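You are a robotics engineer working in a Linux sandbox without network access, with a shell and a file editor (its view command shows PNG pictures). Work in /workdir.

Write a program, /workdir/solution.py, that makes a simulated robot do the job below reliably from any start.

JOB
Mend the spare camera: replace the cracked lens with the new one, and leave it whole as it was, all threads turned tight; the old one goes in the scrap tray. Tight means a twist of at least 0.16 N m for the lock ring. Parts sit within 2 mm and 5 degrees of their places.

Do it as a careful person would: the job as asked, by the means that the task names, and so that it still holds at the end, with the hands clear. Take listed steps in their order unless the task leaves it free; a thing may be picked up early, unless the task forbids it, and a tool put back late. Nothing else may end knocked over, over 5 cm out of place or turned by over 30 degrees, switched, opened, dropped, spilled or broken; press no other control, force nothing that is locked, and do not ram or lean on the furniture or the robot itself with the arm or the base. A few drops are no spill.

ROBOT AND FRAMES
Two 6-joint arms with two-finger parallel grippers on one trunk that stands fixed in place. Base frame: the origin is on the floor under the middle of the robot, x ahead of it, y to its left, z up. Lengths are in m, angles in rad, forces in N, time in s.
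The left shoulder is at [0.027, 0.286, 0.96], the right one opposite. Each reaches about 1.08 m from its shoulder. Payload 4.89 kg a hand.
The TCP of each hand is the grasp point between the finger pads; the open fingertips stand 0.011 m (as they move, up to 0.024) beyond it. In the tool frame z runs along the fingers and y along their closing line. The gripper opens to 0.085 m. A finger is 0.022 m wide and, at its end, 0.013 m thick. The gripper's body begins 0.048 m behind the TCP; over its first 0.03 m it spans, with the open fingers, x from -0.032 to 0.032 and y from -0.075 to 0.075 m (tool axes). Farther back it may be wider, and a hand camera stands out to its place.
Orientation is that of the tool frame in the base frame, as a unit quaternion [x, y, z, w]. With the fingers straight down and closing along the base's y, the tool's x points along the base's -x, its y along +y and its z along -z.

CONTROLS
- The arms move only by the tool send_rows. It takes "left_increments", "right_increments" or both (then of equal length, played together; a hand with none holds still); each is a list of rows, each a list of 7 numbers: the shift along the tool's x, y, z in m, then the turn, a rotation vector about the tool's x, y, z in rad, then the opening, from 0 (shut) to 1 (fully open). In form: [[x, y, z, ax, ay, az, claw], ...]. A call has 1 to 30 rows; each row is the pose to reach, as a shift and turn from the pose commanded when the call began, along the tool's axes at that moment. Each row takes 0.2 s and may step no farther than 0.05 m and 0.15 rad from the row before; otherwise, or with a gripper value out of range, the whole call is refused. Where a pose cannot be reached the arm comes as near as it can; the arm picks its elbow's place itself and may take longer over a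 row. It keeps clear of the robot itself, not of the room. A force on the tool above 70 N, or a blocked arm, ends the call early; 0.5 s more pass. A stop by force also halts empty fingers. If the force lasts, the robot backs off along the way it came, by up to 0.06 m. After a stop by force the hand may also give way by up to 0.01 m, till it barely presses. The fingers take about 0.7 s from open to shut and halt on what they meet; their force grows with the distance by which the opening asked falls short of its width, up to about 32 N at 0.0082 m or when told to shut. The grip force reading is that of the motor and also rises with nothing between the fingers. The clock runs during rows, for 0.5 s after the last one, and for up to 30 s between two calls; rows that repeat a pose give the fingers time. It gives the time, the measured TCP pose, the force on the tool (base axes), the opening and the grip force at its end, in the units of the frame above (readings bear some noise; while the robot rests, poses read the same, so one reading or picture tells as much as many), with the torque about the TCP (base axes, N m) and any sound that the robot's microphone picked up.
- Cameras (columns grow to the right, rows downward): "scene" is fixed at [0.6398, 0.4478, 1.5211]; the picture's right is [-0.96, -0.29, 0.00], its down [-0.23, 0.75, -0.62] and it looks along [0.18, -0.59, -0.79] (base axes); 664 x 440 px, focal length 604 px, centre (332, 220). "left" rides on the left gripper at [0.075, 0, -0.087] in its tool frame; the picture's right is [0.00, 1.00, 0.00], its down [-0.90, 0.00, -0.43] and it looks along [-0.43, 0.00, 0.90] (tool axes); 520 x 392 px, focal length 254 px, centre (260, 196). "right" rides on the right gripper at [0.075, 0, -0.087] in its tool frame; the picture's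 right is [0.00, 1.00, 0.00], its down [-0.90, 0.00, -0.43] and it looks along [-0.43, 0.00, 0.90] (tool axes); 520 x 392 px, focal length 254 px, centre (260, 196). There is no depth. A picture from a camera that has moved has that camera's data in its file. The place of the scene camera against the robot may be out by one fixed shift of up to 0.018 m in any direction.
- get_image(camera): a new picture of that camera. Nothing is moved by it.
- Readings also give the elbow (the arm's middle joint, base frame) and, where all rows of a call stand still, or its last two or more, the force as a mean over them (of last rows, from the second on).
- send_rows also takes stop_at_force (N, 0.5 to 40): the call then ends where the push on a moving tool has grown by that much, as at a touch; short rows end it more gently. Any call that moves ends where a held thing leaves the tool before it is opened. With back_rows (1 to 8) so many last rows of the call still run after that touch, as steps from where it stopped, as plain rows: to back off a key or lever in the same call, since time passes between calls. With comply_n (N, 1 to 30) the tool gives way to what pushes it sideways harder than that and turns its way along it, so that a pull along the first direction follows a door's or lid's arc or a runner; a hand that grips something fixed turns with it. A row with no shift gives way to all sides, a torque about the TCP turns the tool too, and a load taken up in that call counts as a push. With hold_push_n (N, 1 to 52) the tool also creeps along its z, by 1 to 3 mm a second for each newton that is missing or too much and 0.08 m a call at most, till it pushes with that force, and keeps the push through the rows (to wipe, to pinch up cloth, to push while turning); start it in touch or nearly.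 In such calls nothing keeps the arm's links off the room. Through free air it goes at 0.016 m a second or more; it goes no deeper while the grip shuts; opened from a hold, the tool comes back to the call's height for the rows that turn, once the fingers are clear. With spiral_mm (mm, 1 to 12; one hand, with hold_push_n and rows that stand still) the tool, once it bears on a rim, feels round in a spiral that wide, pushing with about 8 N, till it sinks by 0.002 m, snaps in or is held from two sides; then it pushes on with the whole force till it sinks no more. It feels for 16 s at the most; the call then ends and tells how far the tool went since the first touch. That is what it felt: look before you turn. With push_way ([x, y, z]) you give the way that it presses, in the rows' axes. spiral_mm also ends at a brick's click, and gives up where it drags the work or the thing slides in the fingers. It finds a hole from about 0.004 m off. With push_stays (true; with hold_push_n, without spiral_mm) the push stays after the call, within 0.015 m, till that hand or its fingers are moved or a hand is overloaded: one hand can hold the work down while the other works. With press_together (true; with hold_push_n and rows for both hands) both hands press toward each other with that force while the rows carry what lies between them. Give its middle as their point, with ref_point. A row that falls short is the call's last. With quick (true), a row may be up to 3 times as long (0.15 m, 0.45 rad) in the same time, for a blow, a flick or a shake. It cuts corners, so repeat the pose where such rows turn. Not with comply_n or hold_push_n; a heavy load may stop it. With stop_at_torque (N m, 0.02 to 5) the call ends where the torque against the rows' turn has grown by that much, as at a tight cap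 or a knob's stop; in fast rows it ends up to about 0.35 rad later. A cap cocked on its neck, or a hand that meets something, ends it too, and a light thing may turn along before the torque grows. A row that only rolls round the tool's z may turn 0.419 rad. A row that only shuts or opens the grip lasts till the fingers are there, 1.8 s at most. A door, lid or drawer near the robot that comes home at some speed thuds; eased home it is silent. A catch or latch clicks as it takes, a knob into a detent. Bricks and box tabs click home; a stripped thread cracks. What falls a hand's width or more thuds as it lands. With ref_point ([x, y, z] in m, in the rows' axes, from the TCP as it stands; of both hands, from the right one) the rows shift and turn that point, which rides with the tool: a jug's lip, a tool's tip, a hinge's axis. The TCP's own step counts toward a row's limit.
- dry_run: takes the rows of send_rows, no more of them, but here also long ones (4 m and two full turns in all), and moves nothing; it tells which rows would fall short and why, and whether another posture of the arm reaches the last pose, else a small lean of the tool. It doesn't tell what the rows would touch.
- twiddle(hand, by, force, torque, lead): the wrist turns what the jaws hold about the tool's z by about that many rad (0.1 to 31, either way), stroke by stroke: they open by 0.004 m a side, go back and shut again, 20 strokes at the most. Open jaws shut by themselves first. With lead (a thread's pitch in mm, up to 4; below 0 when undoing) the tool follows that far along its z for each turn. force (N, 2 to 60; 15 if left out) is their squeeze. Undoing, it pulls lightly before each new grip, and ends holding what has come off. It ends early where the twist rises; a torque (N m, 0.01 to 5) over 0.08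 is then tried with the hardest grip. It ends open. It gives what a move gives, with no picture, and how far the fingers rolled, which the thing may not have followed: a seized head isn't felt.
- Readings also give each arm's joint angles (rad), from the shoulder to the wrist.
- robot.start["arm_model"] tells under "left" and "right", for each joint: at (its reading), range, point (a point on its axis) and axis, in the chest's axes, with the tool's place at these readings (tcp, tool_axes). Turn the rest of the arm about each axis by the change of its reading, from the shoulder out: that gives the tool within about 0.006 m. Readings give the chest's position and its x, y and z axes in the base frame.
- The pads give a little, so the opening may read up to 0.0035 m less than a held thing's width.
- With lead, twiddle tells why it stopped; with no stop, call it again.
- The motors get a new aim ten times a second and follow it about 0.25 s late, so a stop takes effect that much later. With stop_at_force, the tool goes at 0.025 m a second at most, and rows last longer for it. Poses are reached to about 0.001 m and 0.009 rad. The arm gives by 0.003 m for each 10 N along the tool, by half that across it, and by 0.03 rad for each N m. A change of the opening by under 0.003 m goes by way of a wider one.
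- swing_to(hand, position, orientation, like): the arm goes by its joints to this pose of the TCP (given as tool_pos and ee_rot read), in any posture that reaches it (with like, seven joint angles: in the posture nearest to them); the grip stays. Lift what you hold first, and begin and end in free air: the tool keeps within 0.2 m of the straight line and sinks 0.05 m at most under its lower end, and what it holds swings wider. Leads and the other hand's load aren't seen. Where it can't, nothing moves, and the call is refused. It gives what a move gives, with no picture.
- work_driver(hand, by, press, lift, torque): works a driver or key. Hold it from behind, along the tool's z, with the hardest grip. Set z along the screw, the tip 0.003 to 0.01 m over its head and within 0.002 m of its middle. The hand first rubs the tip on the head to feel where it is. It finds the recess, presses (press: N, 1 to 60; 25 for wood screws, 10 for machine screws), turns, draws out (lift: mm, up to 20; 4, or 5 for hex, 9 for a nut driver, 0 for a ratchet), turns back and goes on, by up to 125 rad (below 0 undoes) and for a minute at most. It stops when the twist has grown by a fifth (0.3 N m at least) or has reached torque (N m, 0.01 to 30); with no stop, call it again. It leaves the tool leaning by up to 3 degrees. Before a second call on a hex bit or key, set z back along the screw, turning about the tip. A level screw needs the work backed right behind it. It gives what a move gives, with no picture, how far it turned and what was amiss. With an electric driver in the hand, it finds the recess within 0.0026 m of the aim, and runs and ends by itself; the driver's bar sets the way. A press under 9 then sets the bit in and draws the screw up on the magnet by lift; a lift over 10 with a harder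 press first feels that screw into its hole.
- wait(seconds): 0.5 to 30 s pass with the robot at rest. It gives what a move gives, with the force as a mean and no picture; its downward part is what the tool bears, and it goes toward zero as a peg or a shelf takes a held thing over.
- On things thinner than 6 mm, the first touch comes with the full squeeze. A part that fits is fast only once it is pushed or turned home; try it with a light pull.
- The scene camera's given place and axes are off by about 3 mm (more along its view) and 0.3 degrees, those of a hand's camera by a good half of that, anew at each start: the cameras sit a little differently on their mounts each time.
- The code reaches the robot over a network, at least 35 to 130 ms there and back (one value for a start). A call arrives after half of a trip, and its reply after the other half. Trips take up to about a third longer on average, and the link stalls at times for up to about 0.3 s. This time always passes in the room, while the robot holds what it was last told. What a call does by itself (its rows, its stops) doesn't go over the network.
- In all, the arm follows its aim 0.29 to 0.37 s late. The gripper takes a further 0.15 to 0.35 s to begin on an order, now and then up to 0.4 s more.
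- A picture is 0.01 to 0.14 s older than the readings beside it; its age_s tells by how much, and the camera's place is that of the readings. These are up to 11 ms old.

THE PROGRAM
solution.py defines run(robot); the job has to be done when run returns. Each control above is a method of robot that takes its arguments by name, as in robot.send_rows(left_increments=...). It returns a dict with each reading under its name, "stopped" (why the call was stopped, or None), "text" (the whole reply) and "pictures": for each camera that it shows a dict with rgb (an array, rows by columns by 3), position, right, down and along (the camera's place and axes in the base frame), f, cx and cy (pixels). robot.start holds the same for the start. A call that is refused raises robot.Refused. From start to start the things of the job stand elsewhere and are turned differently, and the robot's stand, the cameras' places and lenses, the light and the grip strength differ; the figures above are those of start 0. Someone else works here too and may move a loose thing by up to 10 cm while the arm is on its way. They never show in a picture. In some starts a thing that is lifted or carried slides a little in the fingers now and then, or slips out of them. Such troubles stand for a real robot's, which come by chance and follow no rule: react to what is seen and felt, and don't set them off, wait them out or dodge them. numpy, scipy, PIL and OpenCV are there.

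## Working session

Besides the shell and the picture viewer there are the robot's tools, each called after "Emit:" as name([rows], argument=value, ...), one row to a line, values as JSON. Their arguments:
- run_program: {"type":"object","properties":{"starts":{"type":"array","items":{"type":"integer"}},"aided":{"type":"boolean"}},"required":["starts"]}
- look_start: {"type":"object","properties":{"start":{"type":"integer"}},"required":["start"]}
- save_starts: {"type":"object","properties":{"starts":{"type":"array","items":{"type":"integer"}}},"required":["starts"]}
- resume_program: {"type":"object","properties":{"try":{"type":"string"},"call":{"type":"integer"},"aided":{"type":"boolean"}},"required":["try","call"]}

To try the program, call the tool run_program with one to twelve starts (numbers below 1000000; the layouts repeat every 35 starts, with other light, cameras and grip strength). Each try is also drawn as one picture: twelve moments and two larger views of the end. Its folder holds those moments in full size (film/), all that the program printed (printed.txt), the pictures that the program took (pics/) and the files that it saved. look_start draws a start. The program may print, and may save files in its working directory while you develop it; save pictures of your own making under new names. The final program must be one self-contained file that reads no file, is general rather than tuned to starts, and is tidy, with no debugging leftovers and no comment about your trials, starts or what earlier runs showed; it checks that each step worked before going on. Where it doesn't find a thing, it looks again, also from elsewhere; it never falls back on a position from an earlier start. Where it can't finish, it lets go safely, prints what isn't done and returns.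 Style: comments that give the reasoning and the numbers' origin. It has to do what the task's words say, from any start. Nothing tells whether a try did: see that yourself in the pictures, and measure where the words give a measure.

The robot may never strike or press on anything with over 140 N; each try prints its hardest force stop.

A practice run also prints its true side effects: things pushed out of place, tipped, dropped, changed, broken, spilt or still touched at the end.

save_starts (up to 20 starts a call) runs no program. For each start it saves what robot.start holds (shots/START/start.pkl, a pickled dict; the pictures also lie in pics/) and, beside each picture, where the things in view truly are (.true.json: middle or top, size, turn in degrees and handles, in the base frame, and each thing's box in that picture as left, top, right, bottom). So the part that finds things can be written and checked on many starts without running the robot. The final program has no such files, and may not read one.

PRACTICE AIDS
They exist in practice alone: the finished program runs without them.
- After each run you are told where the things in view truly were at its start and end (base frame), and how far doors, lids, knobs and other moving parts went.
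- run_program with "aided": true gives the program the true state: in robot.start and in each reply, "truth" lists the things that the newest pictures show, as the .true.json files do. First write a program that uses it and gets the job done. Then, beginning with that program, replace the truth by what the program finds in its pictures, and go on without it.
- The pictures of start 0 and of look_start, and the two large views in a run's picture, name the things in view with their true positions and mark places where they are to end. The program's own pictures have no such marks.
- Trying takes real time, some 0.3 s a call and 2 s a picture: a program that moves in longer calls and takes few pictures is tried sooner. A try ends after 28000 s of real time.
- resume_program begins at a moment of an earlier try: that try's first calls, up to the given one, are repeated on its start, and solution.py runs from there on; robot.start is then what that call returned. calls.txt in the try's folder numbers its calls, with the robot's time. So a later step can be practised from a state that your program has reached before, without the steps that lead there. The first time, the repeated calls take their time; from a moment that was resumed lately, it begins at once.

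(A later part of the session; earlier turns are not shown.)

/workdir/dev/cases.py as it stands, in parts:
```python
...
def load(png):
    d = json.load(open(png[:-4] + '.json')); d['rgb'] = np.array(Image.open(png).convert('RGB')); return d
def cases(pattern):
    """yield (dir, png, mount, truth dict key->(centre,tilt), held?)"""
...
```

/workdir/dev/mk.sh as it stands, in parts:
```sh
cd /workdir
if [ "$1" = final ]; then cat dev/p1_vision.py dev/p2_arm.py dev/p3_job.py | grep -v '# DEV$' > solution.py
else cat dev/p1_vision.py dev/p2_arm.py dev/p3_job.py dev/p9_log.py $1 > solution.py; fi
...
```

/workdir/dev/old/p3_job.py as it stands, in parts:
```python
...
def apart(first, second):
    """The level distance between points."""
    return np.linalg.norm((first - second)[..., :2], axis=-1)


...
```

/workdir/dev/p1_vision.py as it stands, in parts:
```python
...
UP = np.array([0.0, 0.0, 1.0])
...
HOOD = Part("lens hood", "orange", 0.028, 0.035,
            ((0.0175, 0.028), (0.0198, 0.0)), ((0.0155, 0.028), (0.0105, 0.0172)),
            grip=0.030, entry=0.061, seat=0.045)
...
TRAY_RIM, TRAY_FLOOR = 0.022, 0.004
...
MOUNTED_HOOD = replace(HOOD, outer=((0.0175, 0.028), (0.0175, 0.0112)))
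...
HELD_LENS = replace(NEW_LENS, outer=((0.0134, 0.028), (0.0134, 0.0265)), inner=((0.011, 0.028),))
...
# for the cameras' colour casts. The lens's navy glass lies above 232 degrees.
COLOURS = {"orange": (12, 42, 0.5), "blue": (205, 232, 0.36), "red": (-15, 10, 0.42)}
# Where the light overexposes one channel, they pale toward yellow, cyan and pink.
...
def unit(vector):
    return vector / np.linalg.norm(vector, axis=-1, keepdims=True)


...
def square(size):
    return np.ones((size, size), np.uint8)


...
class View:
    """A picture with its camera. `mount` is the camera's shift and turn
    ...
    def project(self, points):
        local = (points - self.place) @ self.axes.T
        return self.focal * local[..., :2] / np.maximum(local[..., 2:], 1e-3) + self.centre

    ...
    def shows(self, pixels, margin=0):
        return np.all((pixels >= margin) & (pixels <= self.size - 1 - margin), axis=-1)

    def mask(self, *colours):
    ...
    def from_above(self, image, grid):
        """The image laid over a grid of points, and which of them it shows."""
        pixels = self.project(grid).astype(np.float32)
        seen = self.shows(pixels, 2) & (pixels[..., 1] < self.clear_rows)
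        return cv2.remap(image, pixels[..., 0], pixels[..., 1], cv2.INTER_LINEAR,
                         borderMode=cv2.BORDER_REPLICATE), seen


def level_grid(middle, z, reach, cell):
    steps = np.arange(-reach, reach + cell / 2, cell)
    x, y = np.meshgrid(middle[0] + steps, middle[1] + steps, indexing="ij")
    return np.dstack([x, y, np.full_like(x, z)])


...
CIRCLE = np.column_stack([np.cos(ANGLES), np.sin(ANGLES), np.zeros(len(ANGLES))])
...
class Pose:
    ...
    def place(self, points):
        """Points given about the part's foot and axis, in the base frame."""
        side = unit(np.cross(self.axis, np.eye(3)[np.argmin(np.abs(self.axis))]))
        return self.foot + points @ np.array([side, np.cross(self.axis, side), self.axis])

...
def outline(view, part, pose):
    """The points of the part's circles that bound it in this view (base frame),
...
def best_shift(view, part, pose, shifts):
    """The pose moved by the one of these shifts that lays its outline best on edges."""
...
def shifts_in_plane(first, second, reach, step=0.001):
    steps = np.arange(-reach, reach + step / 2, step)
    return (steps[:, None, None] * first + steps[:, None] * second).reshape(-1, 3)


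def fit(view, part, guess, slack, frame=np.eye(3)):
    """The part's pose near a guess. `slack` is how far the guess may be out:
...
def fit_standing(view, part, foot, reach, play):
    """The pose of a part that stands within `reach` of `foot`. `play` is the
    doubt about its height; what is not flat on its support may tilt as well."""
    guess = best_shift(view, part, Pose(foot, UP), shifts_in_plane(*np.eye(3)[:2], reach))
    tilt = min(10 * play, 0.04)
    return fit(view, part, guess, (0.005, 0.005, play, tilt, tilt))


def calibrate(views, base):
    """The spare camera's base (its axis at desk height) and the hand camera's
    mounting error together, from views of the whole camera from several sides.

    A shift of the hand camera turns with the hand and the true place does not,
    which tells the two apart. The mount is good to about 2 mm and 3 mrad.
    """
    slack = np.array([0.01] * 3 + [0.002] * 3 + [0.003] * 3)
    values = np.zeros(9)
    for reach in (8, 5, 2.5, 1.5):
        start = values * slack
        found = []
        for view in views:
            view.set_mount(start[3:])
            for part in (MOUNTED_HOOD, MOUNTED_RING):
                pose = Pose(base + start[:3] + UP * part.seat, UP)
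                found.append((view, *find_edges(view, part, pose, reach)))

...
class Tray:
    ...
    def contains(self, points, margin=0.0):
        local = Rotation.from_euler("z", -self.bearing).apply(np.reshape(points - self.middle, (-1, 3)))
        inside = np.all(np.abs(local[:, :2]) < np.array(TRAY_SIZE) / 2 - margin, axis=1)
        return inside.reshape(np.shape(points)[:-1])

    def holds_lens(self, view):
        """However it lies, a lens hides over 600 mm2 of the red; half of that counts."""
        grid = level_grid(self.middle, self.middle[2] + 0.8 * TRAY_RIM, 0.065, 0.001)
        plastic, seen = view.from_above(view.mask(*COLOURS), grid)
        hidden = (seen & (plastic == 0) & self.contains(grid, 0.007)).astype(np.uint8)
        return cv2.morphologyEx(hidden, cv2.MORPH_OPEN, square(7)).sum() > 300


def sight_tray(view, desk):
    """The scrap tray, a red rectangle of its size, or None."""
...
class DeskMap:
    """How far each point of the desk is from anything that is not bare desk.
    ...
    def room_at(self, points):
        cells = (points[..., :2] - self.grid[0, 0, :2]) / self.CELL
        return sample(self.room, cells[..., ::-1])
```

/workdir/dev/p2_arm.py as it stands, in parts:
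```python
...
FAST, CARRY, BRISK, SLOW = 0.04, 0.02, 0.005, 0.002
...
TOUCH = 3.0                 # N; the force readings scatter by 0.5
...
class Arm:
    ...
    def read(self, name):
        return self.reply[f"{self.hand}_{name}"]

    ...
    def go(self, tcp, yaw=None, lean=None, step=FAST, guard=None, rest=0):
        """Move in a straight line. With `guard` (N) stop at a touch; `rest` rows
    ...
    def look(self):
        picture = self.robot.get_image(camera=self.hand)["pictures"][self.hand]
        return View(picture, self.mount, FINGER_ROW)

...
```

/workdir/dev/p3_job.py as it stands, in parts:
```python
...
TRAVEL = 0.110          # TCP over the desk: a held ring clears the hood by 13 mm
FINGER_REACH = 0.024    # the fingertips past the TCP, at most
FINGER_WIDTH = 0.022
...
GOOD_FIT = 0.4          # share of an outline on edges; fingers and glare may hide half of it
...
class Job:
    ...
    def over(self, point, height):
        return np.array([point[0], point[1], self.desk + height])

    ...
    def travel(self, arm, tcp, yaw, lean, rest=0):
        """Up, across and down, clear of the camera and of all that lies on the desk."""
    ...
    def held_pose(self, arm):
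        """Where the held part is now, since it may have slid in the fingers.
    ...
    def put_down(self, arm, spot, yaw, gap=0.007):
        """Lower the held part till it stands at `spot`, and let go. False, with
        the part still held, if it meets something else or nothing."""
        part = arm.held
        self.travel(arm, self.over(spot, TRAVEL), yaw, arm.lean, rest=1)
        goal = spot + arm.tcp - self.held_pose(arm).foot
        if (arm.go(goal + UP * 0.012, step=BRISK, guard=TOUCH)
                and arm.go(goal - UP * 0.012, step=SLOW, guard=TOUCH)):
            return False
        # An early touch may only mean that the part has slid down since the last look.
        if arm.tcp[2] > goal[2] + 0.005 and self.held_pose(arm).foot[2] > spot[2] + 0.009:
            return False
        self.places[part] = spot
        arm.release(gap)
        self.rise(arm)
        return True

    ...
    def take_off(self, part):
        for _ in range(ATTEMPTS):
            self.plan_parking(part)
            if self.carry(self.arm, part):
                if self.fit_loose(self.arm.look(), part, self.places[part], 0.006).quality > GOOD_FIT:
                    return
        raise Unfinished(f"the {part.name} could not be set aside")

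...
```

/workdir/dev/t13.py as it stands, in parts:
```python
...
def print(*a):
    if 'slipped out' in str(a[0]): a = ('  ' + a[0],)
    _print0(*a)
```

```bash
cd /workdir && ls runs/028_start72/pics/*left.png; cat dev/held_stats.py | head -40; cat > dev/f72.py <<'E'
exec(open('dev/cases.py').read())
p=sorted(glob.glob('runs/028_start72/pics/*left.png'))[1]
d=load(p); v=View(d,np.zeros(6),228)
print(p,d['f'])
ax=v.given_axes; y=ax[0]; z=-0.43*ax[1]+0.9*ax[2]; z=unit(z); x=np.cross(y,z)
tcp=v.given_place-(0.075*x-0.087*z); print(tcp,z)
frame=np.array([np.cross(y,UP),y,UP]); part=HELD_LENS
guess=Pose(tcp-UP*part.grip,UP)
im=cv2.resize(d['rgb'],None,fx=6,fy=6,interpolation=cv2.INTER_CUBIC); raw=im.copy()
for start,c in ((guess,(0,255,0)),(best_shift(v,part,guess,shifts_in_plane(frame[0],UP,0.014)),(255,0,0))):
    pose=fit(v,part,start,(0.004,0.0005,0.004,0.01,0.08),frame)
    print(((start.foot-guess.foot)@frame.T*1e3).round(1),((pose.foot-guess.foot)@frame.T*1e3).round(1),pose.axis.round(3),pose.quality)
    pts,_=outline(v,part,pose)
    for q in v.project(pts): cv2.circle(im,tuple(int(a) for a in (q+0.5)*6),2,c,-1)
Image.fromarray(np.hstack([raw[170*6:310*6,200*6:320*6],im[170*6:310*6,200*6:320*6]])).save('dev/m.png')
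E
python3 dev/f72.py
```

```text
runs/028_start72/pics/000_left.png
runs/028_start72/pics/124_left.png
runs/028_start72/pics/137_left.png
runs/028_start72/pics/143_left.png
runs/028_start72/pics/148_left.png
runs/028_start72/pics/154_left.png
runs/028_start72/pics/164_left.png
import re, glob, sys, json, numpy as np, dataclasses
from PIL import Image
exec(open('dev/p1_vision.py').read())
def load(png):
    d = json.load(open(png[:-4] + '.json')); d['rgb'] = np.array(Image.open(png).convert('RGB')); return d
cases = []
for f in sorted(glob.glob('runs/015_*/log.txt')):
    L = open(f).read().split('\n'); d = f[:-8]
    m = [l for l in L if 'camera at' in l][0]
    mount = np.array([float(x) for x in re.search(r'mount \[(.*)\]', m).group(1).split()]) / 1e3
    for i, l in enumerate(L):
        if l.startswith('  held'):
            name = l.split('[')[0][7:].strip(); k = {'lock ring':'R','lens hood':'H','new lens':'N','cracked lens':'C'}[name]
            t = re.search(k + r'\[([^\]]*)\] t(\d+)', L[i-1])
            if not t or int(t.group(2)) > 1: continue
            n = int(L[i-1].split()[0][1:])
            png = [[p for p in sorted(glob.glob(d + '/pics/*.png')) if '/000_' not in p][sum(' pic ' in x for x in L[:i-1])]]
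            cases.append((k, png[0] if png else None, mount, np.array(eval('[' + t.group(1) + ']'))))
print(len(cases), cases[0][1])
def test(k, part):
    E = []
    for kk, png, mount, c in cases:
        if kk != k: continue
        v = View(load(png), mount); true = Pose(c - UP * part.height / 2, UP)
        a = fit(v, part, true, (0.004, 0.004, 0.004, 0.01, 0.08)); b = fit(v, part, true, (0.004, 0.004, 0.0002, 0.005, 0.005))
        E.append([*(a.foot - true.foot) * 1e3, a.axis[0] * 100, a.quality, *(b.foot - true.foot)[:2] * 1e3, b.quality])
    E = np.array(E); print(k, len(E), 'mean', E.mean(0).round(2), 'sd', E.std(0).round(2))
test('R', RING); test('H', HOOD); test('N', NEW_LENS); test('C', OLD_LENS)
for o, i in ((0.0135, 0.0111), (0.0133, 0.011), (0.0137, 0.0109)):
    p = dataclasses.replace(NEW_LENS, outer=((o, 0.028), (o, 0.027)), inner=((i, 0.028),)); print(o, i); test('N', p)
runs/028_start72/pics/124_left.png 254.0
[0.86148851 0.18155289 0.86079009] [-1.32332110e-04 -8.00007757e-04 -9.99999671e-01]
[0. 0. 0.] [-9.8 -0.1 10.5] [ 0.117 -0.001  0.993] 0.4520547945205479
[ 14.   0. -13.] [ 22.9  -0.2 -16. ] [-0.235 -0.031  0.971] 0.5821917808219178
```

View /workdir/dev/m.png

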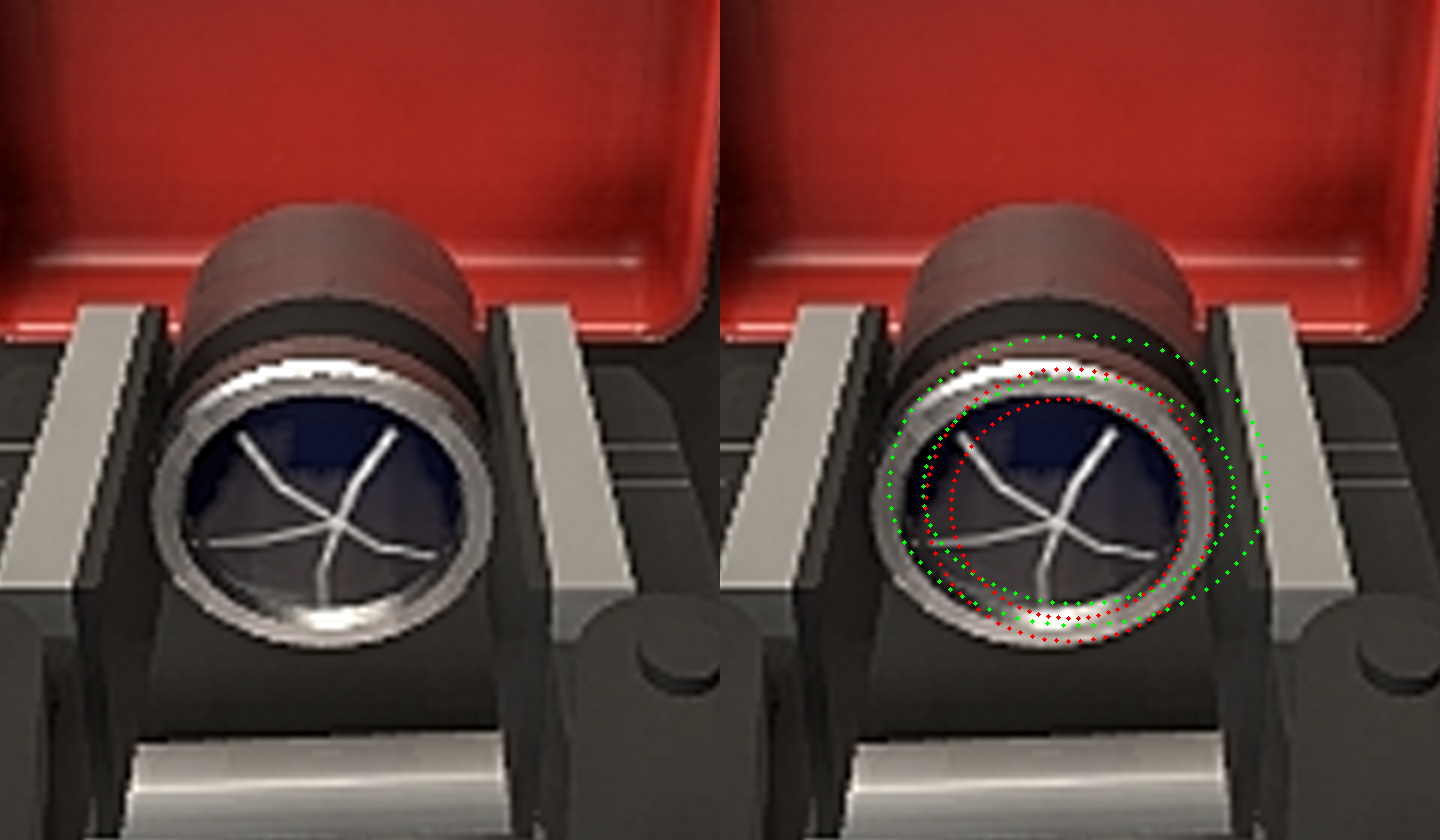

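```bash
cd /workdir && python3 - <<'E'
p='dev/p3_job.py'; s=open(p).read()
def rep(a,b,n=1):
    global s
    assert s.count(a)==n,(a,s.count(a))
    s=s.replace(a,b)
rep('''        self.travel(arm, self.over(spot, TRAVEL), yaw, arm.lean, rest=1)
        goal = spot + arm.tcp - self.held_pose(arm).foot
        if (arm.go(goal + UP * 0.012, step=BRISK, guard=TOUCH)
                and arm.go(goal - UP * 0.012, step=SLOW, guard=TOUCH)):
            return False
        # An early touch may only mean that the part has slid down since the last look.
        if arm.tcp[2] > goal[2] + 0.005 and self.held_pose(arm).foot[2] > spot[2] + 0.009:
            return False
''','''        self.travel(arm, self.over(spot, TRAVEL), yaw, arm.lean)
        # However far it has slid down in the fingers, its top is still above their tips.
        highest = spot + UP * (part.height + FINGER_REACH)
        if (not arm.go(highest, step=BRISK, guard=TOUCH)
                or arm.go(spot + UP * (part.grip - 0.012), step=SLOW, guard=TOUCH)):
            return False
''')
rep("part, self.places[part], 0.006).quality","part, self.places[part], 0.008).quality")
open(p,'w').write(s)
E
sed -n '/def held_pose/,/def set_aside/p' dev/p3_job.py; sed -n '/def go(/,/return True/p' dev/p2_arm.py
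```

```text
    def held_pose(self, arm):
        """Where the held part is now, since it may have slid in the fingers.
        The pads keep it centred between them and leave the other ways free."""
        part, view = HELD_LENS if arm.held.colour == "chrome" else arm.held, arm.look()
        closing = arm.turn.apply([0, 1, 0])
        frame = np.array([np.cross(closing, UP), closing, UP])
        guess = Pose(arm.tcp - UP * part.grip, UP)
        starts = guess, best_shift(view, part, guess, shifts_in_plane(frame[0], UP, 0.014))
        pose = max((fit(view, part, start, (0.004, 0.0005, 0.004, 0.01, 0.08), frame) for start in starts),
                   key=lambda pose: pose.quality)
        print("  held", arm.held.name, ((pose.foot - guess.foot) @ frame.T * 1e3).round(1), (pose.axis @ frame.T).round(3), round(pose.quality, 2))  # DEV
        return pose if pose.quality > GOOD_FIT else guess

    def put_down(self, arm, spot, yaw, gap=0.007):
        """Lower the held part till it stands at `spot`, and let go. False, with
        the part still held, if it meets something else or nothing."""
        part = arm.held
        self.travel(arm, self.over(spot, TRAVEL), yaw, arm.lean)
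        # However far it has slid down in the fingers, its top is still above their tips.
        highest = spot + UP * (part.height + FINGER_REACH)
        if (not arm.go(highest, step=BRISK, guard=TOUCH)
                or arm.go(spot + UP * (part.grip - 0.012), step=SLOW, guard=TOUCH)):
            return False
        self.places[part] = spot
        arm.release(gap)
        self.rise(arm)
        return True

    def set_aside(self, arm):
    def go(self, tcp, yaw=None, lean=None, step=FAST, guard=None, rest=0):
        """Move in a straight line. With `guard` (N) stop at a touch; `rest` rows
        let the arm come to rest for a picture. True if it got there."""
        begin = self.pose
        end = np.array([*tcp, self.yaw if yaw is None else yaw, self.lean if lean is None else lean])
        count = int(np.ceil(max(np.linalg.norm((end - begin)[:3]) / step,
                                np.linalg.norm((end - begin)[3:]) / TURN_STEP, 1)))
        path = [*np.linspace(begin, end, count + 1)[1:]] + [end] * rest
        # At most 20 rows a call, so that no row turns by more than half a circle.
        for first in range(0, len(path), 20):
            poses = path[first:first + 20]
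            if not self.send(poses, **({"stop_at_force": guard} if guard else {})):
                return False
            if np.linalg.norm(self.tcp - poses[-1][:3]) > 0.006:
                self.take_measured_pose()
                return False
        if step <= BRISK:
            # After slow rows the readings scatter round the true commanded pose.
            # Their running mean works off the error that stops leave in the tracked one.
            self.readings = min(self.readings + 1, 8)
            self.aim = self.aim + (self.tcp - self.aim) / self.readings
        return True
```

```bash
cd /workdir && python3 - <<'E'
p='dev/p3_job.py'; s=open(p).read()
def rep(a,b,n=1):
    global s
    assert s.count(a)==n,(a,s.count(a))
    s=s.replace(a,b)
old=s[s.index("        pose = max((fit(view, part, start, (0.004, 0.0005"):s.index("    def put_down(")]
rep(old,'''        poses = [fit(view, part, start, (0.004, 0.0005, 0.004, 0.01, 0.08), frame) for start in starts]
        pose = max((pose for pose in poses if apart(pose.foot, arm.tcp) < FINGER_WIDTH / 2),
                   key=lambda pose: pose.quality, default=guess)
        print("  held", arm.held.name, ((pose.foot - guess.foot) @ frame.T * 1e3).round(1), (pose.axis @ frame.T).round(3), round(pose.quality, 2))  # DEV
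        return pose if pose.quality > GOOD_FIT else guess

''')
open(p,'w').write(s)
E
cat > dev/cal.py <<'E'
exec(open('dev/cases.py').read())
rng=np.random.default_rng(0)
size=float(sys.argv[1])
bad=0;n=0;E=[]
for f in sorted(glob.glob('runs/028_*/log.txt')+glob.glob('runs/022_*/log.txt')):
    L=open(f).read(); d=f[:-8]
    m=re.search(r'camera at \[(.*?)\], (\w+) arm.*mount \[(.*)\]',L)
    base=np.array([float(x) for x in m.group(1).split()]); hand=m.group(2); mount=np.array([float(x) for x in m.group(3).split()])/1e3
    pngs=[p for p in sorted(glob.glob(d+'/pics/*%s.png'%hand)) if '/000_' not in p][1:6]
    for t in range(3):
        a=rng.normal(size=3); a*=size/np.linalg.norm(a)   # total mount error of this size
        views=[]
        for p in pngs:
            q=load(p); ax=np.array([q[k] for k in('right','down','along')])
            q['position']=np.array(q['position'])+(mount[:3]-a)@ax
            views.append(View(q,np.zeros(6),228))
        b0=base+rng.normal(size=3)*[0.003,0.003,0.006]
        hood=fit_standing(views[0],MOUNTED_HOOD,b0+UP*HOOD.seat,0.02,0.015)
        b,mo,ql=calibrate(views,hood.foot-UP*HOOD.seat)
        e=(b-base)*1e3; n+=1; E.append(e)
        if ql<0.6 or np.abs(e[:2]).max()>0.4 or abs(e[2])>1.2: bad+=1; print(d,(a*1e3).round(1),e.round(1),round(ql,2))
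print(size,bad,n,np.abs(E).max(0).round(2))
E
nproc; (python3 dev/cal.py 0.004 > /tmp/c4 &  python3 dev/cal.py 0.006 > /tmp/c6 & python3 dev/cal.py 0.008 > /tmp/c8; wait); cat /tmp/c4 /tmp/c6 /tmp/c8
```

```text
2
0.004 0 72 [0.05 0.05 0.1 ]
runs/022_start41 [-5.3 -0.5 -2.8] [1.  3.9 0.2] 0.5
runs/022_start48 [5.1 3.  1. ] [-1.1 -1.5 -0.5] 0.59
runs/022_start48 [4.8 3.5 0.9] [-1.4 -1.6 -0.8] 0.58
runs/022_start49 [-5.5  1.7  1.8] [-1.5  6.2 -3.3] 0.54
runs/022_start49 [4.4 3.7 1.8] [-2.  -2.  -1.3] 0.59
runs/022_start50 [-5.   2.5  2.3] [-0.5  0.6 -0.6] 0.62
runs/022_start52 [4.1 4.4 0.4] [-1.7 -1.5 -0.9] 0.6
runs/022_start53 [-5.3  2.7  0.8] [-0.4  0.6 -0.3] 0.63
runs/022_start55 [4.6 2.5 3. ] [-1.2 -1.4 -0.8] 0.57
runs/022_start56 [-1.9  5.5  1.4] [-3.5  1.1 -3.4] 0.56
runs/022_start57 [ 5.1 -3.   1. ] [ 1.  -4.3  2.1] 0.55
runs/028_start74 [4.9 2.6 2.3] [-0.4 -0.4 -0.2] 0.7
runs/028_start75 [-4.6  3.4  1.7] [-2.4  1.9 -3.1] 0.58
runs/028_start77 [ 5.8  1.1 -1. ] [-0.2 -0.5 -0.1] 0.67
runs/028_start79 [ 5.  -3.  -1.3] [ 0.7 -1.5  1.3] 0.54
runs/028_start81 [-3.9  3.6  2.8] [-0.5  0.3 -0.7] 0.62
0.006 16 72 [3.52 6.23 3.37]
runs/022_start41 [ 5.9  4.3 -3.2] [-0.7 -3.6 -0. ] 0.5
runs/022_start41 [-7.  -0.7 -3.8] [ 0.7  4.9 -0.2] 0.5
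runs/022_start47 [ 2.9  7.4 -0.9] [-1.4 -1.1 -0.8] 0.59
runs/022_start47 [ 6.2  0.6 -5.1] [ 1.  -3.1  1.6] 0.56
runs/022_start47 [-7.7 -1.6 -1.2] [ 1.   3.3 -0.3] 0.55
runs/022_start48 [6.8 4.  1.3] [-2.3 -3.2 -0.8] 0.55
runs/022_start48 [6.4 4.7 1.3] [-2.2 -2.7 -1. ] 0.55
runs/022_start49 [-7.3  2.2  2.4] [-2.1  6.5 -3.9] 0.55
runs/022_start49 [5.9 4.9 2.3] [-2.6 -2.3 -1.6] 0.58
runs/022_start50 [0.2 8.  0.7] [-2.7 -0.7 -2.2] 0.55
runs/022_start50 [-6.6  3.3  3. ] [-2.7  3.5 -3.6] 0.55
runs/022_start52 [-7.6  1.3 -2. ] [-0.3  3.4 -1.7] 0.56
runs/022_start52 [5.4 5.8 0.5] [-2.7 -2.5 -1.4] 0.58
runs/022_start53 [-7.3  1.3 -2.9] [-0.4  2.2 -1. ] 0.57
runs/022_start53 [ 2.1  7.7 -0.1] [-3.8 -1.4 -2.8] 0.56
runs/022_start53 [-7.   3.7  1. ] [-1.9  3.8 -2.7] 0.55
runs/022_start55 [6.1 3.4 3.9] [-2.3 -2.8 -1.5] 0.54
runs/022_start56 [-2.5  7.4  1.9] [-4.1  1.1 -4. ] 0.56
runs/022_start56 [ 7.7 -0.4 -2. ] [-0.1 -1.7  0.7] 0.55
runs/022_start57 [ 6.8 -4.   1.4] [ 1.5 -5.2  2.9] 0.54
runs/022_start57 [ 0.4  7.6 -2.6] [-3.5 -0.4 -3. ] 0.55
runs/028_start68 [-4.9  5.1 -3.8] [-1.   2.  -1.5] 0.56
runs/028_start68 [-2.9 -6.1 -4.3] [1.8 1.4 1.1] 0.53
runs/028_start71 [ 6.5 -1.7  4.3] [-0.2 -0.8  0.3] 0.61
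runs/028_start71 [-1.2  7.9 -1. ] [-0.5 -0.1 -0.4] 0.67
runs/028_start73 [ 7.2  2.7 -2.1] [-1.  -2.7 -0.3] 0.58
runs/028_start74 [-6.7  3.9 -2. ] [-1.2  4.7 -3.7] 0.55
runs/028_start74 [6.5 3.5 3. ] [-1.9 -2.4 -0.5] 0.6
runs/028_start75 [-6.2  4.5  2.3] [-2.8  2.2 -3.5] 0.58
runs/028_start76 [ 7.3 -0.9  3.2] [-0.1 -3.9  0.2] 0.54
runs/028_start77 [ 7.8  1.5 -1.3] [-0.7 -3.1 -0.1] 0.55
runs/028_start77 [ 7.8 -0.3 -1.9] [ 0.8 -4.   1.1] 0.52
runs/028_start78 [-4.2  6.1  2.9] [-4.1  1.4 -3.6] 0.58
runs/028_start78 [ 1.  -5.1 -6.1] [0.6 0.3 0.5] 0.64
runs/028_start79 [-4.7 -2.9 -5.8] [ 0.4  0.4 -0.1] 0.63
runs/028_start79 [ 6.7 -4.  -1.7] [ 1.1 -3.8  3.3] 0.52
runs/028_start80 [-7.3  3.   1. ] [-2.2  3.7 -2.9] 0.55
runs/028_start81 [-6.8  1.6 -3.9] [-0.3  1.7 -1. ] 0.58
runs/028_start81 [-5.2  4.8  3.8] [-2.9  1.3 -3.1] 0.57
0.008 39 72 [4.1  6.54 4.  ]
```

```bash
cd /workdir && sed -i 's/    for reach in (8, 5, 2.5, 1.5):/    for reach in (16, 12, 8, 5, 2.5, 1.5):/' dev/p1_vision.py && (python3 dev/cal.py 0.002 > /tmp/c4 &  python3 dev/cal.py 0.006 > /tmp/c6; wait;  python3 dev/cal.py 0.008 > /tmp/c8;); cat /tmp/c4 /tmp/c6 /tmp/c8; grep -h "camera at" runs/02[0-8]_*/log.txt | sed 's/.*fit //; s/,.*//' | sort | uniq -c; grep -h "camera at" runs/02[0-8]_*/log.txt | sed 's/.*mount \[//; s/\]//' | python3 -c "
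import sys,numpy as np
a=np.loadtxt(sys.stdin); print(a.std(0).round(2), np.abs(a).max(0))"
```

```text
0.002 0 72 [0.05 0.05 0.09]
0.006 0 72 [0.05 0.05 0.1 ]
0.008 0 72 [0.05 0.05 0.1 ]
      1 0.63
      1 0.71
      1 0.73
      1 0.77
      2 0.78
      3 0.79
      4 0.80
      9 0.81
      3 0.82
      7 0.83
     16 0.84
      8 0.85
     11 0.86
      3 0.87
[1.01 1.16 1.65 3.34 2.52 2.37] [ 2.7  4.1  6.2 13.5  6.4  6.3]
```

```bash
cd /workdir && cat dev/pert.py; head -60 runs/028_start73/log.txt | cut -c1-110
```

```text
exec(open('dev/cases.py').read())
import collections,random
rng=np.random.default_rng(0)
def pert(d,gain,cast,blur,noise):
    x=(d['rgb']/255.)**2.2*gain*np.array(cast); x=np.clip(x,0,1)**(1/2.2)*255
    if blur: x=cv2.GaussianBlur(x,(0,0),blur)
    return dict(d,rgb=np.clip(x+rng.normal(0,noise,x.shape),0,255))
V={'as is':(1,(1,1,1),0,0),'bright':(1.6,(1,1,1),0,0),'dark':(0.4,(1,1,1),0,3),'warm':(1,(1.15,1,0.85),0,0),'cool':(1,(0.85,1,1.15),0,0),'blur':(1,(1,1,1),1.0,2)}
g=collections.defaultdict(list)
P={'N':NEW_LENS,'H':HOOD,'R':RING,'C':OLD_LENS}
for d,png,mount,st,nxt in list(cases('runs/020_*'))+list(cases('runs/021_*')):
    if not nxt.startswith('  '): continue
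    k=[k for k,p in P.items() if p.name in nxt]
    if not k: continue
    k=k[0]; part=P[k]; kind=nxt.split()[0]
    if st[k][1]>3 or len(g[(kind,k,'as is',d)])>=1: continue
    foot=st[k][0]-UP*part.height/2
    if kind=='poses' and foot[2]>0.76: continue
    pic=load(png)
    for name,a in V.items():
        v=View(pert(pic,*a),mount,228)
        if kind=='on': q=fit(v,MOUNTED_RING if k=='R' else part,Pose(foot,UP),(0.0005,0.0005,0.004,0.03,0.03)); found=1
        elif kind=='held': q=fit(v,HELD_LENS if k in 'NC' else part,Pose(foot,UP),(0.002,0.002,0.004,0.05,0.05)); found=1
        else:
            foot[2]=0.75
            sp=lens_spots(v,foot,0.75,0.1) if k in 'NC' else coloured_spots(v,part,0.75)
            sp=[x for x in sp if np.linalg.norm(x-foot)<0.012]; found=len(sp)>0
            q=fit_standing(v,part,sp[0] if sp else foot,0.012,0.00005)
            if k=='N' and is_cracked(v,q): found=0
        g[(kind,k,name,d)].append((found,q.quality,np.linalg.norm((q.foot-foot)[:2])*1e3,abs(q.foot-foot)[2]*1e3))
h=collections.defaultdict(list)
for (kind,k,name,d),r in g.items(): h[(kind,k,name)]+=r
for kk in sorted({x[:2] for x in h}):
    print(kk,' | '.join('%s %d/%d q%.2f xy%.1f z%.1f'%(n,a[:,0].sum(),len(a),a[:,1].min(),a[:,2].max(),a[:,3].max()) for n in V for a in [np.array(h[kk+(n,)])]))
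#1 se l t4 479.2,359.2,1059.5 F0,-0,0 w85.4  
#2 se r t6 878.4,-87.9,1003.2 F-0,-0,0 w85.0  
#3 pic r N[0.825,-0.205,0.764] t0 y8.0 H[0.88,-0.09,0.809] t0 y-90.0 R[0.88,-0.09,0.799] t0 y-90.0 C[0.88,-0.0
#4 se r t9 908.8,-83.7,921.9 F-0,-0,-1 w85.0  
#5 pic r 
#6 se r t11 846.4,-99.2,877.7 F-0,0,1 w85.0  
#7 pic r 
#8 se r t15 880.7,-90.7,861.8 F0,-1,0 w85.0  
#9 pic r 
#10 se r t19 880.7,-89.6,861.8 F0,0,-1 w85.0  
#11 pic r 
#12 se r t23 879.8,-90.2,861.6 F-1,-1,0 w85.0  
#13 pic r 
  camera at [ 0.8802 -0.0902  0.7497], right arm, fit 0.84, mount [-0.2 -0.6  0.9  2.4  0.5  1.5]
#14 se r t28 883.4,-89.0,960.0 F0,0,-1 w85.0  
#15 pic r 
#16 se r t29 883.4,-89.1,959.9 F-0,1,-0 w85.0  
#17 pic r 
#18 se r t32 858.4,-203.8,909.0 F-0,0,-1 w85.0  
#19 pic r 
  poses new lens [([0.825, -0.2048, 0.7498], 0.99)]
#20 se r t34 883.3,-90.0,959.9 F-1,-1,0 w85.0  
#21 pic r 
#22 se r t36 793.2,-135.6,958.5 F-0,1,1 w85.0  
#23 pic r 
#24 se r t38 939.5,-258.4,959.1 F-1,0,0 w85.0  
#25 pic r 
#26 se r t41 806.2,74.8,958.9 F0,0,0 w85.0  
#27 pic r 
#28 se r t43 935.4,-63.2,956.9 F1,-0,-0 w85.0  
#29 pic r 
Done: find the camera, the tray and the new lens
#30 se r t45 883.1,-88.7,960.4 F1,-1,-1 w85.0  
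#31 pic r 
#32 se r t47 792.7,-134.3,958.4 F-1,0,0 w85.0  
#33 pic r 
#34 se r t48 879.9,-90.2,860.4 F0,1,0 w64.4  
#35 se r t50 880.5,-90.3,823.4 F-1,0,-0 w64.1 sf6.0 
#36 se r t52 880.4,-90.4,813.7 F-0,-0,0 w64.1 sf6.0 
#37 tw r t125 879.9,-90.2,818.6 F0,0,-1 w73.9 by-31 torque0.6000000000000001 fingers rolled: -15.359 | strokes
#38 tw r t158 879.9,-89.8,825.7 F0,1,-0 w50.4 by-31 torque0.6000000000000001 fingers rolled: -6.283 | strokes:
#39 se r t161 879.7,-89.6,860.0 F-1,0,-0 w50.4 sf12 
#40 se r t162 879.7,-89.6,859.7 F0,0,-1 w50.4 sf12 
#41 se r t166 927.9,-199.5,859.0 F-0,0,-0 w50.4  
#42 se r t168 934.2,-216.7,859.2 F1,-1,0 w50.4  
#43 pic r R[0.934,-0.217,0.842] t1 y-98.0 rel[-0.2,-0.3,-17.2]
  held lock ring [ 0.6 -0.1 -2.4] [-0.008  0.005  1.   ] 0.97
#44 se r t169 934.4,-216.4,853.4 F-0,-1,-0 w50.4  
#45 se r t171 934.4,-216.4,853.4 F0,0,-0 w85.3  
#46 se r t172 934.3,-216.5,859.7 F1,0,-1 w85.3  
#47 se r t174 934.3,-216.5,859.7 F-1,-0,0 w0.1  
#48 wa r t177 934.3,-216.5,859.7 F0,-0,0 w0.1 seconds3 
DROP lock ring from [54.0, -126.0, 104.0] to ([60.0, -92.0, 7.0], 0)
  The lock ring slipped out of the fingers.
#49 wa r t181 934.3,-216.5,859.7 F-1,0,-0 w0.1 seconds3 
#50 se r t183 884.4,-90.2,959.9 F-0,-1,1 w85.2  
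#51 pic r R[0.94,-0.182,0.757] t0 y-98.0
#52 se r t185 793.7,-134.6,957.2 F0,-0,-0 w85.2  
#53 pic r 
#54 se r t187 950.4,-215.6,911.8 F-1,-0,-0 w85.2  
```

```bash
cd /workdir && cat > dev/pert2.py <<'E'
exec(open('dev/cases.py').read())
rng=np.random.default_rng(0)
def pert(d,gain,cast,blur,noise):
    x=(d['rgb']/255.)**2.2*gain*np.array(cast); x=np.clip(x,0,1)**(1/2.2)*255
    if blur: x=cv2.GaussianBlur(x,(0,0),blur)
    return dict(d,rgb=np.clip(x+rng.normal(0,noise,x.shape),0,255))
V={'as is':(1,(1,1,1),0,0),'bright':(1.6,(1,1,1),0,0),'dark':(0.4,(1,1,1),0,3),'warm':(1,(1.2,1,0.8),0,0),'cool':(1,(0.8,1,1.2),0,0),'blur':(1,(1,1,1),1.0,2),'noise':(1,(1,1,1),0,5)}
R={k:[] for k in V}
for f in sorted(glob.glob('runs/02[1258]_*/log.txt')):
    L=open(f).read(); d=f[:-8]
    m=re.search(r'camera at \[(.*?)\], (\w+) arm.*mount \[(.*)\]',L)
    base=np.array([float(x) for x in m.group(1).split()]); hand=m.group(2); mount=np.array([float(x) for x in m.group(3).split()])/1e3
    n=L[:L.index(' tw ')].count(' pic ')
    pngs=[p for p in sorted(glob.glob(d+'/pics/*.png')) if '/000_' not in p][n-2:n]
    pics=[load(p) for p in pngs]
    for name,a in V.items():
        views=[View(pert(p,*a),mount,228) for p in pics]
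        dm=DeskMap(views,base,0.30)
        pts=dm.grid[::3,::3].reshape(-1,3); room=dm.room_at(pts); dist=apart(pts,base)
        ok=(room>0.037)&(dist>0.09)&(pts[:,0]<0.9)
        tr=[sight_tray(v,base[2]) for v in views]
        full=[t.holds_lens(v) for t,v in zip(tr,views) if t]
        R[name].append((d,ok.sum(),room[(dist>0.09)&(pts[:,0]<0.9)].max(),len(full),sum(full)))
for k,r in R.items():
    a=np.array([x[1:] for x in r],float)
    print(k,len(r),'free pts min',a[:,0].min(),r[a[:,0].argmin()][0],'median',np.median(a[:,0]),'room min',a[:,1].min().round(3),'tray seen',(a[:,2]>0).sum(),'false full',a[:,3].sum())
E
python3 dev/pert2.py
```

```text
as is 44 free pts min 835.0 runs/028_start73 median 1084.0 room min 0.08 tray seen 44 false full 0.0
bright 44 free pts min 817.0 runs/028_start73 median 1081.5 room min 0.08 tray seen 44 false full 0.0
dark 44 free pts min 844.0 runs/025_start65 median 1092.5 room min 0.08 tray seen 41 false full 0.0
warm 44 free pts min 27.0 runs/021_start41 median 1051.0 room min 0.044 tray seen 44 false full 0.0
cool 44 free pts min 837.0 runs/028_start73 median 1091.0 room min 0.08 tray seen 44 false full 0.0
blur 44 free pts min 831.0 runs/025_start65 median 1061.5 room min 0.079 tray seen 44 false full 0.0
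noise 44 free pts min 774.0 runs/028_start77 median 1059.0 room min 0.08 tray seen 37 false full 0.0
```

```bash
cd /workdir && cat > dev/pert3.py <<'E'
src=open('dev/pert2.py').read()
exec(src[:src.index('R={k')])
out=[]
for f in sorted(glob.glob('runs/02[1258]_*/log.txt')):
    L=open(f).read(); d=f[:-8]
    m=re.search(r'camera at \[(.*?)\], (\w+) arm.*mount \[(.*)\]',L)
    base=np.array([float(x) for x in m.group(1).split()]); mount=np.array([float(x) for x in m.group(3).split()])/1e3
    n=L[:L.index(' tw ')].count(' pic ')
    p=[p for p in sorted(glob.glob(d+'/pics/*.png')) if '/000_' not in p][n-2]
    pic=load(p)
    g=cv2.cvtColor(pic['rgb'],cv2.COLOR_RGB2GRAY).astype(np.float32); r=g-cv2.blur(g,(3,3)); sd=1.48*np.median(np.abs(r))
    res=[]
    for name in V:
        v=View(pert(pic,*V[name]),mount,228)
        ok=sight_tray(v,base[2]) is not None; res.append(ok)
        if not ok and res[0] and len(out)<3: out.append(np.vstack([v.rgb.astype(np.uint8),np.dstack([cv2.morphologyEx(v.mask('red'),cv2.MORPH_CLOSE,square(3))*255]*3)]))
    if not all(res): print(d,round(sd,2),[k for k,x in zip(V,res) if not x])
if out: Image.fromarray(np.hstack(out)).save('dev/m.png')
E
python3 dev/pert3.py
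```

```text
runs/021_start35 0.82 ['noise']
runs/021_start41 0.99 ['noise']
runs/022_start41 0.99 ['noise']
runs/022_start54 0.82 ['dark', 'noise']
runs/022_start55 0.99 ['noise']
runs/022_start56 0.82 ['noise']
runs/022_start57 0.99 ['as is', 'bright', 'cool', 'blur', 'noise']
runs/028_start73 0.99 ['noise']
runs/028_start77 0.99 ['noise']
```

View /workdir/dev/m.png

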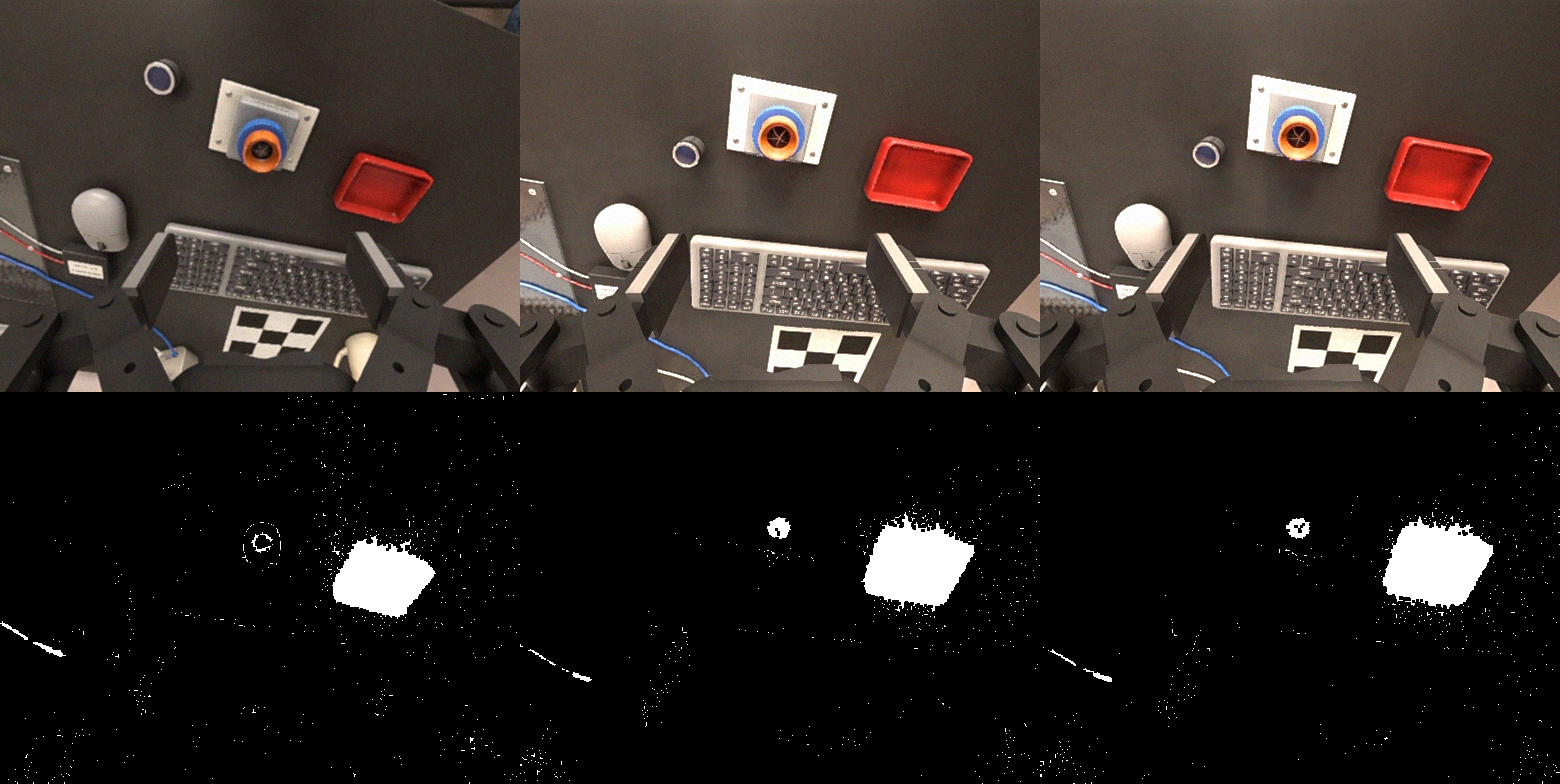

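```bash
cd /workdir && cat > dev/pert4.py <<'E'
src=open('dev/pert2.py').read()
exec(src[:src.index('R={k')])
# tray sighting error against truth over all pictures of some runs, by saturation limit
import collections
S=collections.defaultdict(list)
for d,png,mount,st,nxt in list(cases('runs/022_*'))+list(cases('runs/021_*')):
    if 'T' not in st: continue
    pic=load(png); v=View(pic,mount,228)
    c=st['T'][0]; px=v.project(c+0.065*CIRCLE)
    if not (v.shows(px).all() and px[:,1].max()<228) or v.place[2]<0.96: continue
    if len(S[(0.42,'as is')])>400: break
    for name in ('as is','noise','bright','warm'):
        v=View(pert(pic,*V[name]),mount,228)
        for lim in (0.42,0.5,0.58):
            COLOURS['red']=(-15,10,lim)
            t=sight_tray(v,0.75)
            inside='C' in st and apart(st['C'][0],c)<0.04 and st['C'][0][2]<0.78
            S[(lim,name)].append((apart(t.middle,c)*1e3,t.holds_lens(v)!=inside) if t else (np.nan,0))
            if lim==0.42 and name=='as is' and not t: print(png)
for k,r in sorted(S.items()):
    r=np.array(r); print(k,len(r),'missed',np.isnan(r[:,0]).sum(),'err mean %.1f max %.1f'%(np.nanmean(r[:,0]),np.nanmax(r[:,0])),'wrong holds',r[:,1].sum())
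E
python3 dev/pert4.py
```

```text
runs/022_start54/pics/088_right.png
runs/022_start55/pics/068_right.png
runs/022_start55/pics/089_right.png
runs/021_start36/pics/070_right.png
runs/021_start38/pics/070_right.png
runs/021_start38/pics/087_right.png
(0.42, 'as is') 188 missed 6 err mean 1.7 max 8.1 wrong holds 0.0
(0.42, 'bright') 188 missed 6 err mean 1.7 max 7.1 wrong holds 0.0
(0.42, 'noise') 188 missed 71 err mean 2.6 max 7.7 wrong holds 3.0
(0.42, 'warm') 188 missed 0 err mean 1.4 max 3.8 wrong holds 0.0
(0.5, 'as is') 188 missed 0 err mean 1.6 max 6.1 wrong holds 0.0
(0.5, 'bright') 188 missed 0 err mean 1.6 max 5.2 wrong holds 0.0
(0.5, 'noise') 188 missed 13 err mean 2.0 max 7.5 wrong holds 3.0
(0.5, 'warm') 188 missed 0 err mean 1.5 max 3.8 wrong holds 0.0
(0.58, 'as is') 188 missed 0 err mean 1.5 max 3.9 wrong holds 0.0
(0.58, 'bright') 188 missed 0 err mean 1.5 max 3.9 wrong holds 0.0
(0.58, 'noise') 188 missed 0 err mean 1.8 max 6.1 wrong holds 4.0
(0.58, 'warm') 188 missed 0 err mean 1.5 max 3.8 wrong holds 0.0
```

```bash
cd /workdir && sed -i 's/"red": (-15, 10, 0.42)}/"red": (-15, 10, 0.55)}/' dev/p1_vision.py && sed -i "s/for name in ('as is','noise','bright','warm'):/for name in ('as is','dark','cool','blur','bright'):/; s/for lim in (0.42,0.5,0.58):/for lim in (0.55,):/; s/list(cases('runs\/022_\*'))+list(cases('runs\/021_\*'))/list(cases('runs\/02[0-3]_*'))+list(cases('runs\/01[45]_*'))/" dev/pert4.py && python3 dev/pert4.py
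```

```text
Traceback (most recent call last):
  File "/workdir/dev/pert4.py", line 21, in <module>
    r=np.array(r); print(k,len(r),'missed',np.isnan(r[:,0]).sum(),'err mean %.1f max %.1f'%(np.nanmean(r[:,0]),np.nanmax(r[:,0])),'wrong holds',r[:,1].sum())
                                                    ~^^^^^
IndexError: too many indices for array: array is 1-dimensional, but 2 were indexed
```

```bash
cd /workdir && sed -i "/len(S\[(0.42/d; s/if lim==0.42 and name=='as is' and not t/if not t/" dev/pert4.py && python3 dev/pert4.py
```

```text
runs/022_start54/pics/088_right.png
(0.55, 'as is') 313 missed 0 err mean 1.5 max 3.9 wrong holds 0.0
(0.55, 'blur') 313 missed 0 err mean 1.5 max 5.1 wrong holds 1.0
(0.55, 'bright') 313 missed 0 err mean 1.5 max 3.9 wrong holds 0.0
(0.55, 'cool') 313 missed 0 err mean 1.5 max 4.3 wrong holds 5.0
(0.55, 'dark') 313 missed 1 err mean 1.6 max 4.5 wrong holds 2.0
```

```bash
cd /workdir && cat > dev/pert5.py <<'E'
src=open('dev/pert2.py').read()
exec(src[:src.index('R={k')])
import collections
S=collections.defaultdict(list); out=[]
for d,png,mount,st,nxt in list(cases('runs/02[0-3]_*'))+list(cases('runs/01[45]_*')):
    if 'T' not in st: continue
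    pic=load(png); v=View(pic,mount,228)
    c=st['T'][0]; px=v.project(c+0.065*CIRCLE)
    if not (v.shows(px).all() and px[:,1].max()<228) or v.place[2]<0.96: continue
    inside='C' in st and apart(st['C'][0],c)<0.04 and st['C'][0][2]<0.78
    for name in ('as is','dark','cool','blur','bright'):
        v=View(pert(pic,*V[name]),mount,228)
        t=sight_tray(v,0.75)
        if not t: continue
        grid = level_grid(t.middle, t.middle[2] + 0.8 * TRAY_RIM, 0.065, 0.001)
        res=[]
        for cols in (COLOURS,('red','orange')):
            plastic, seen = v.from_above(v.mask(*cols), grid)
            hidden = (seen & (plastic == 0) & t.contains(grid, 0.007)).astype(np.uint8)
            res.append(cv2.morphologyEx(hidden, cv2.MORPH_OPEN, square(7)).sum())
        S[(name,bool(inside))].append(res)
        if (res[0]>300)!=inside and len(out)<8:
            q=v.project(c).astype(int); crop=np.pad(v.rgb.astype(np.uint8),((80,80),(80,80),(0,0)))[q[1]+10:q[1]+150,q[0]+10:q[0]+150]
            out.append(cv2.resize(crop,None,fx=1.4,fy=1.4)); print(png,name,inside,res)
for k,r in sorted(S.items()):
    r=np.array(r); print(k,len(r),r.min(0),r.max(0))
Image.fromarray(np.hstack(out)).save('dev/m.png')
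E
python3 dev/pert5.py
```

```text
runs/021_start42/pics/085_right.png cool True [np.uint64(0), np.uint64(764)]
runs/021_start42/pics/163_right.png cool True [np.uint64(56), np.uint64(756)]
runs/022_start57/pics/085_right.png cool True [np.uint64(56), np.uint64(818)]
runs/022_start57/pics/170_right.png dark True [np.uint64(257), np.uint64(798)]
runs/022_start57/pics/170_right.png cool True [np.uint64(94), np.uint64(821)]
runs/015_start5/pics/004_right.png dark False [np.uint64(1281), np.uint64(1281)]
runs/015_start5/pics/004_right.png cool False [np.uint64(2366), np.uint64(2366)]
runs/015_start5/pics/004_right.png blur False [np.uint64(335), np.uint64(335)]
('as is', False) 236 [0 0] [289 289]
('as is', True) 77 [329 703] [1052 1052]
('blur', False) 236 [0 0] [335 335]
('blur', True) 77 [466 755] [1070 1082]
('bright', False) 236 [0 0] [114 114]
('bright', True) 77 [328 698] [1052 1052]
('cool', False) 236 [0 0] [2366 2366]
('cool', True) 77 [  0 719] [1132 1135]
('dark', False) 236 [0 0] [1281 1281]
('dark', True) 76 [257 708] [ 992 1056]
```

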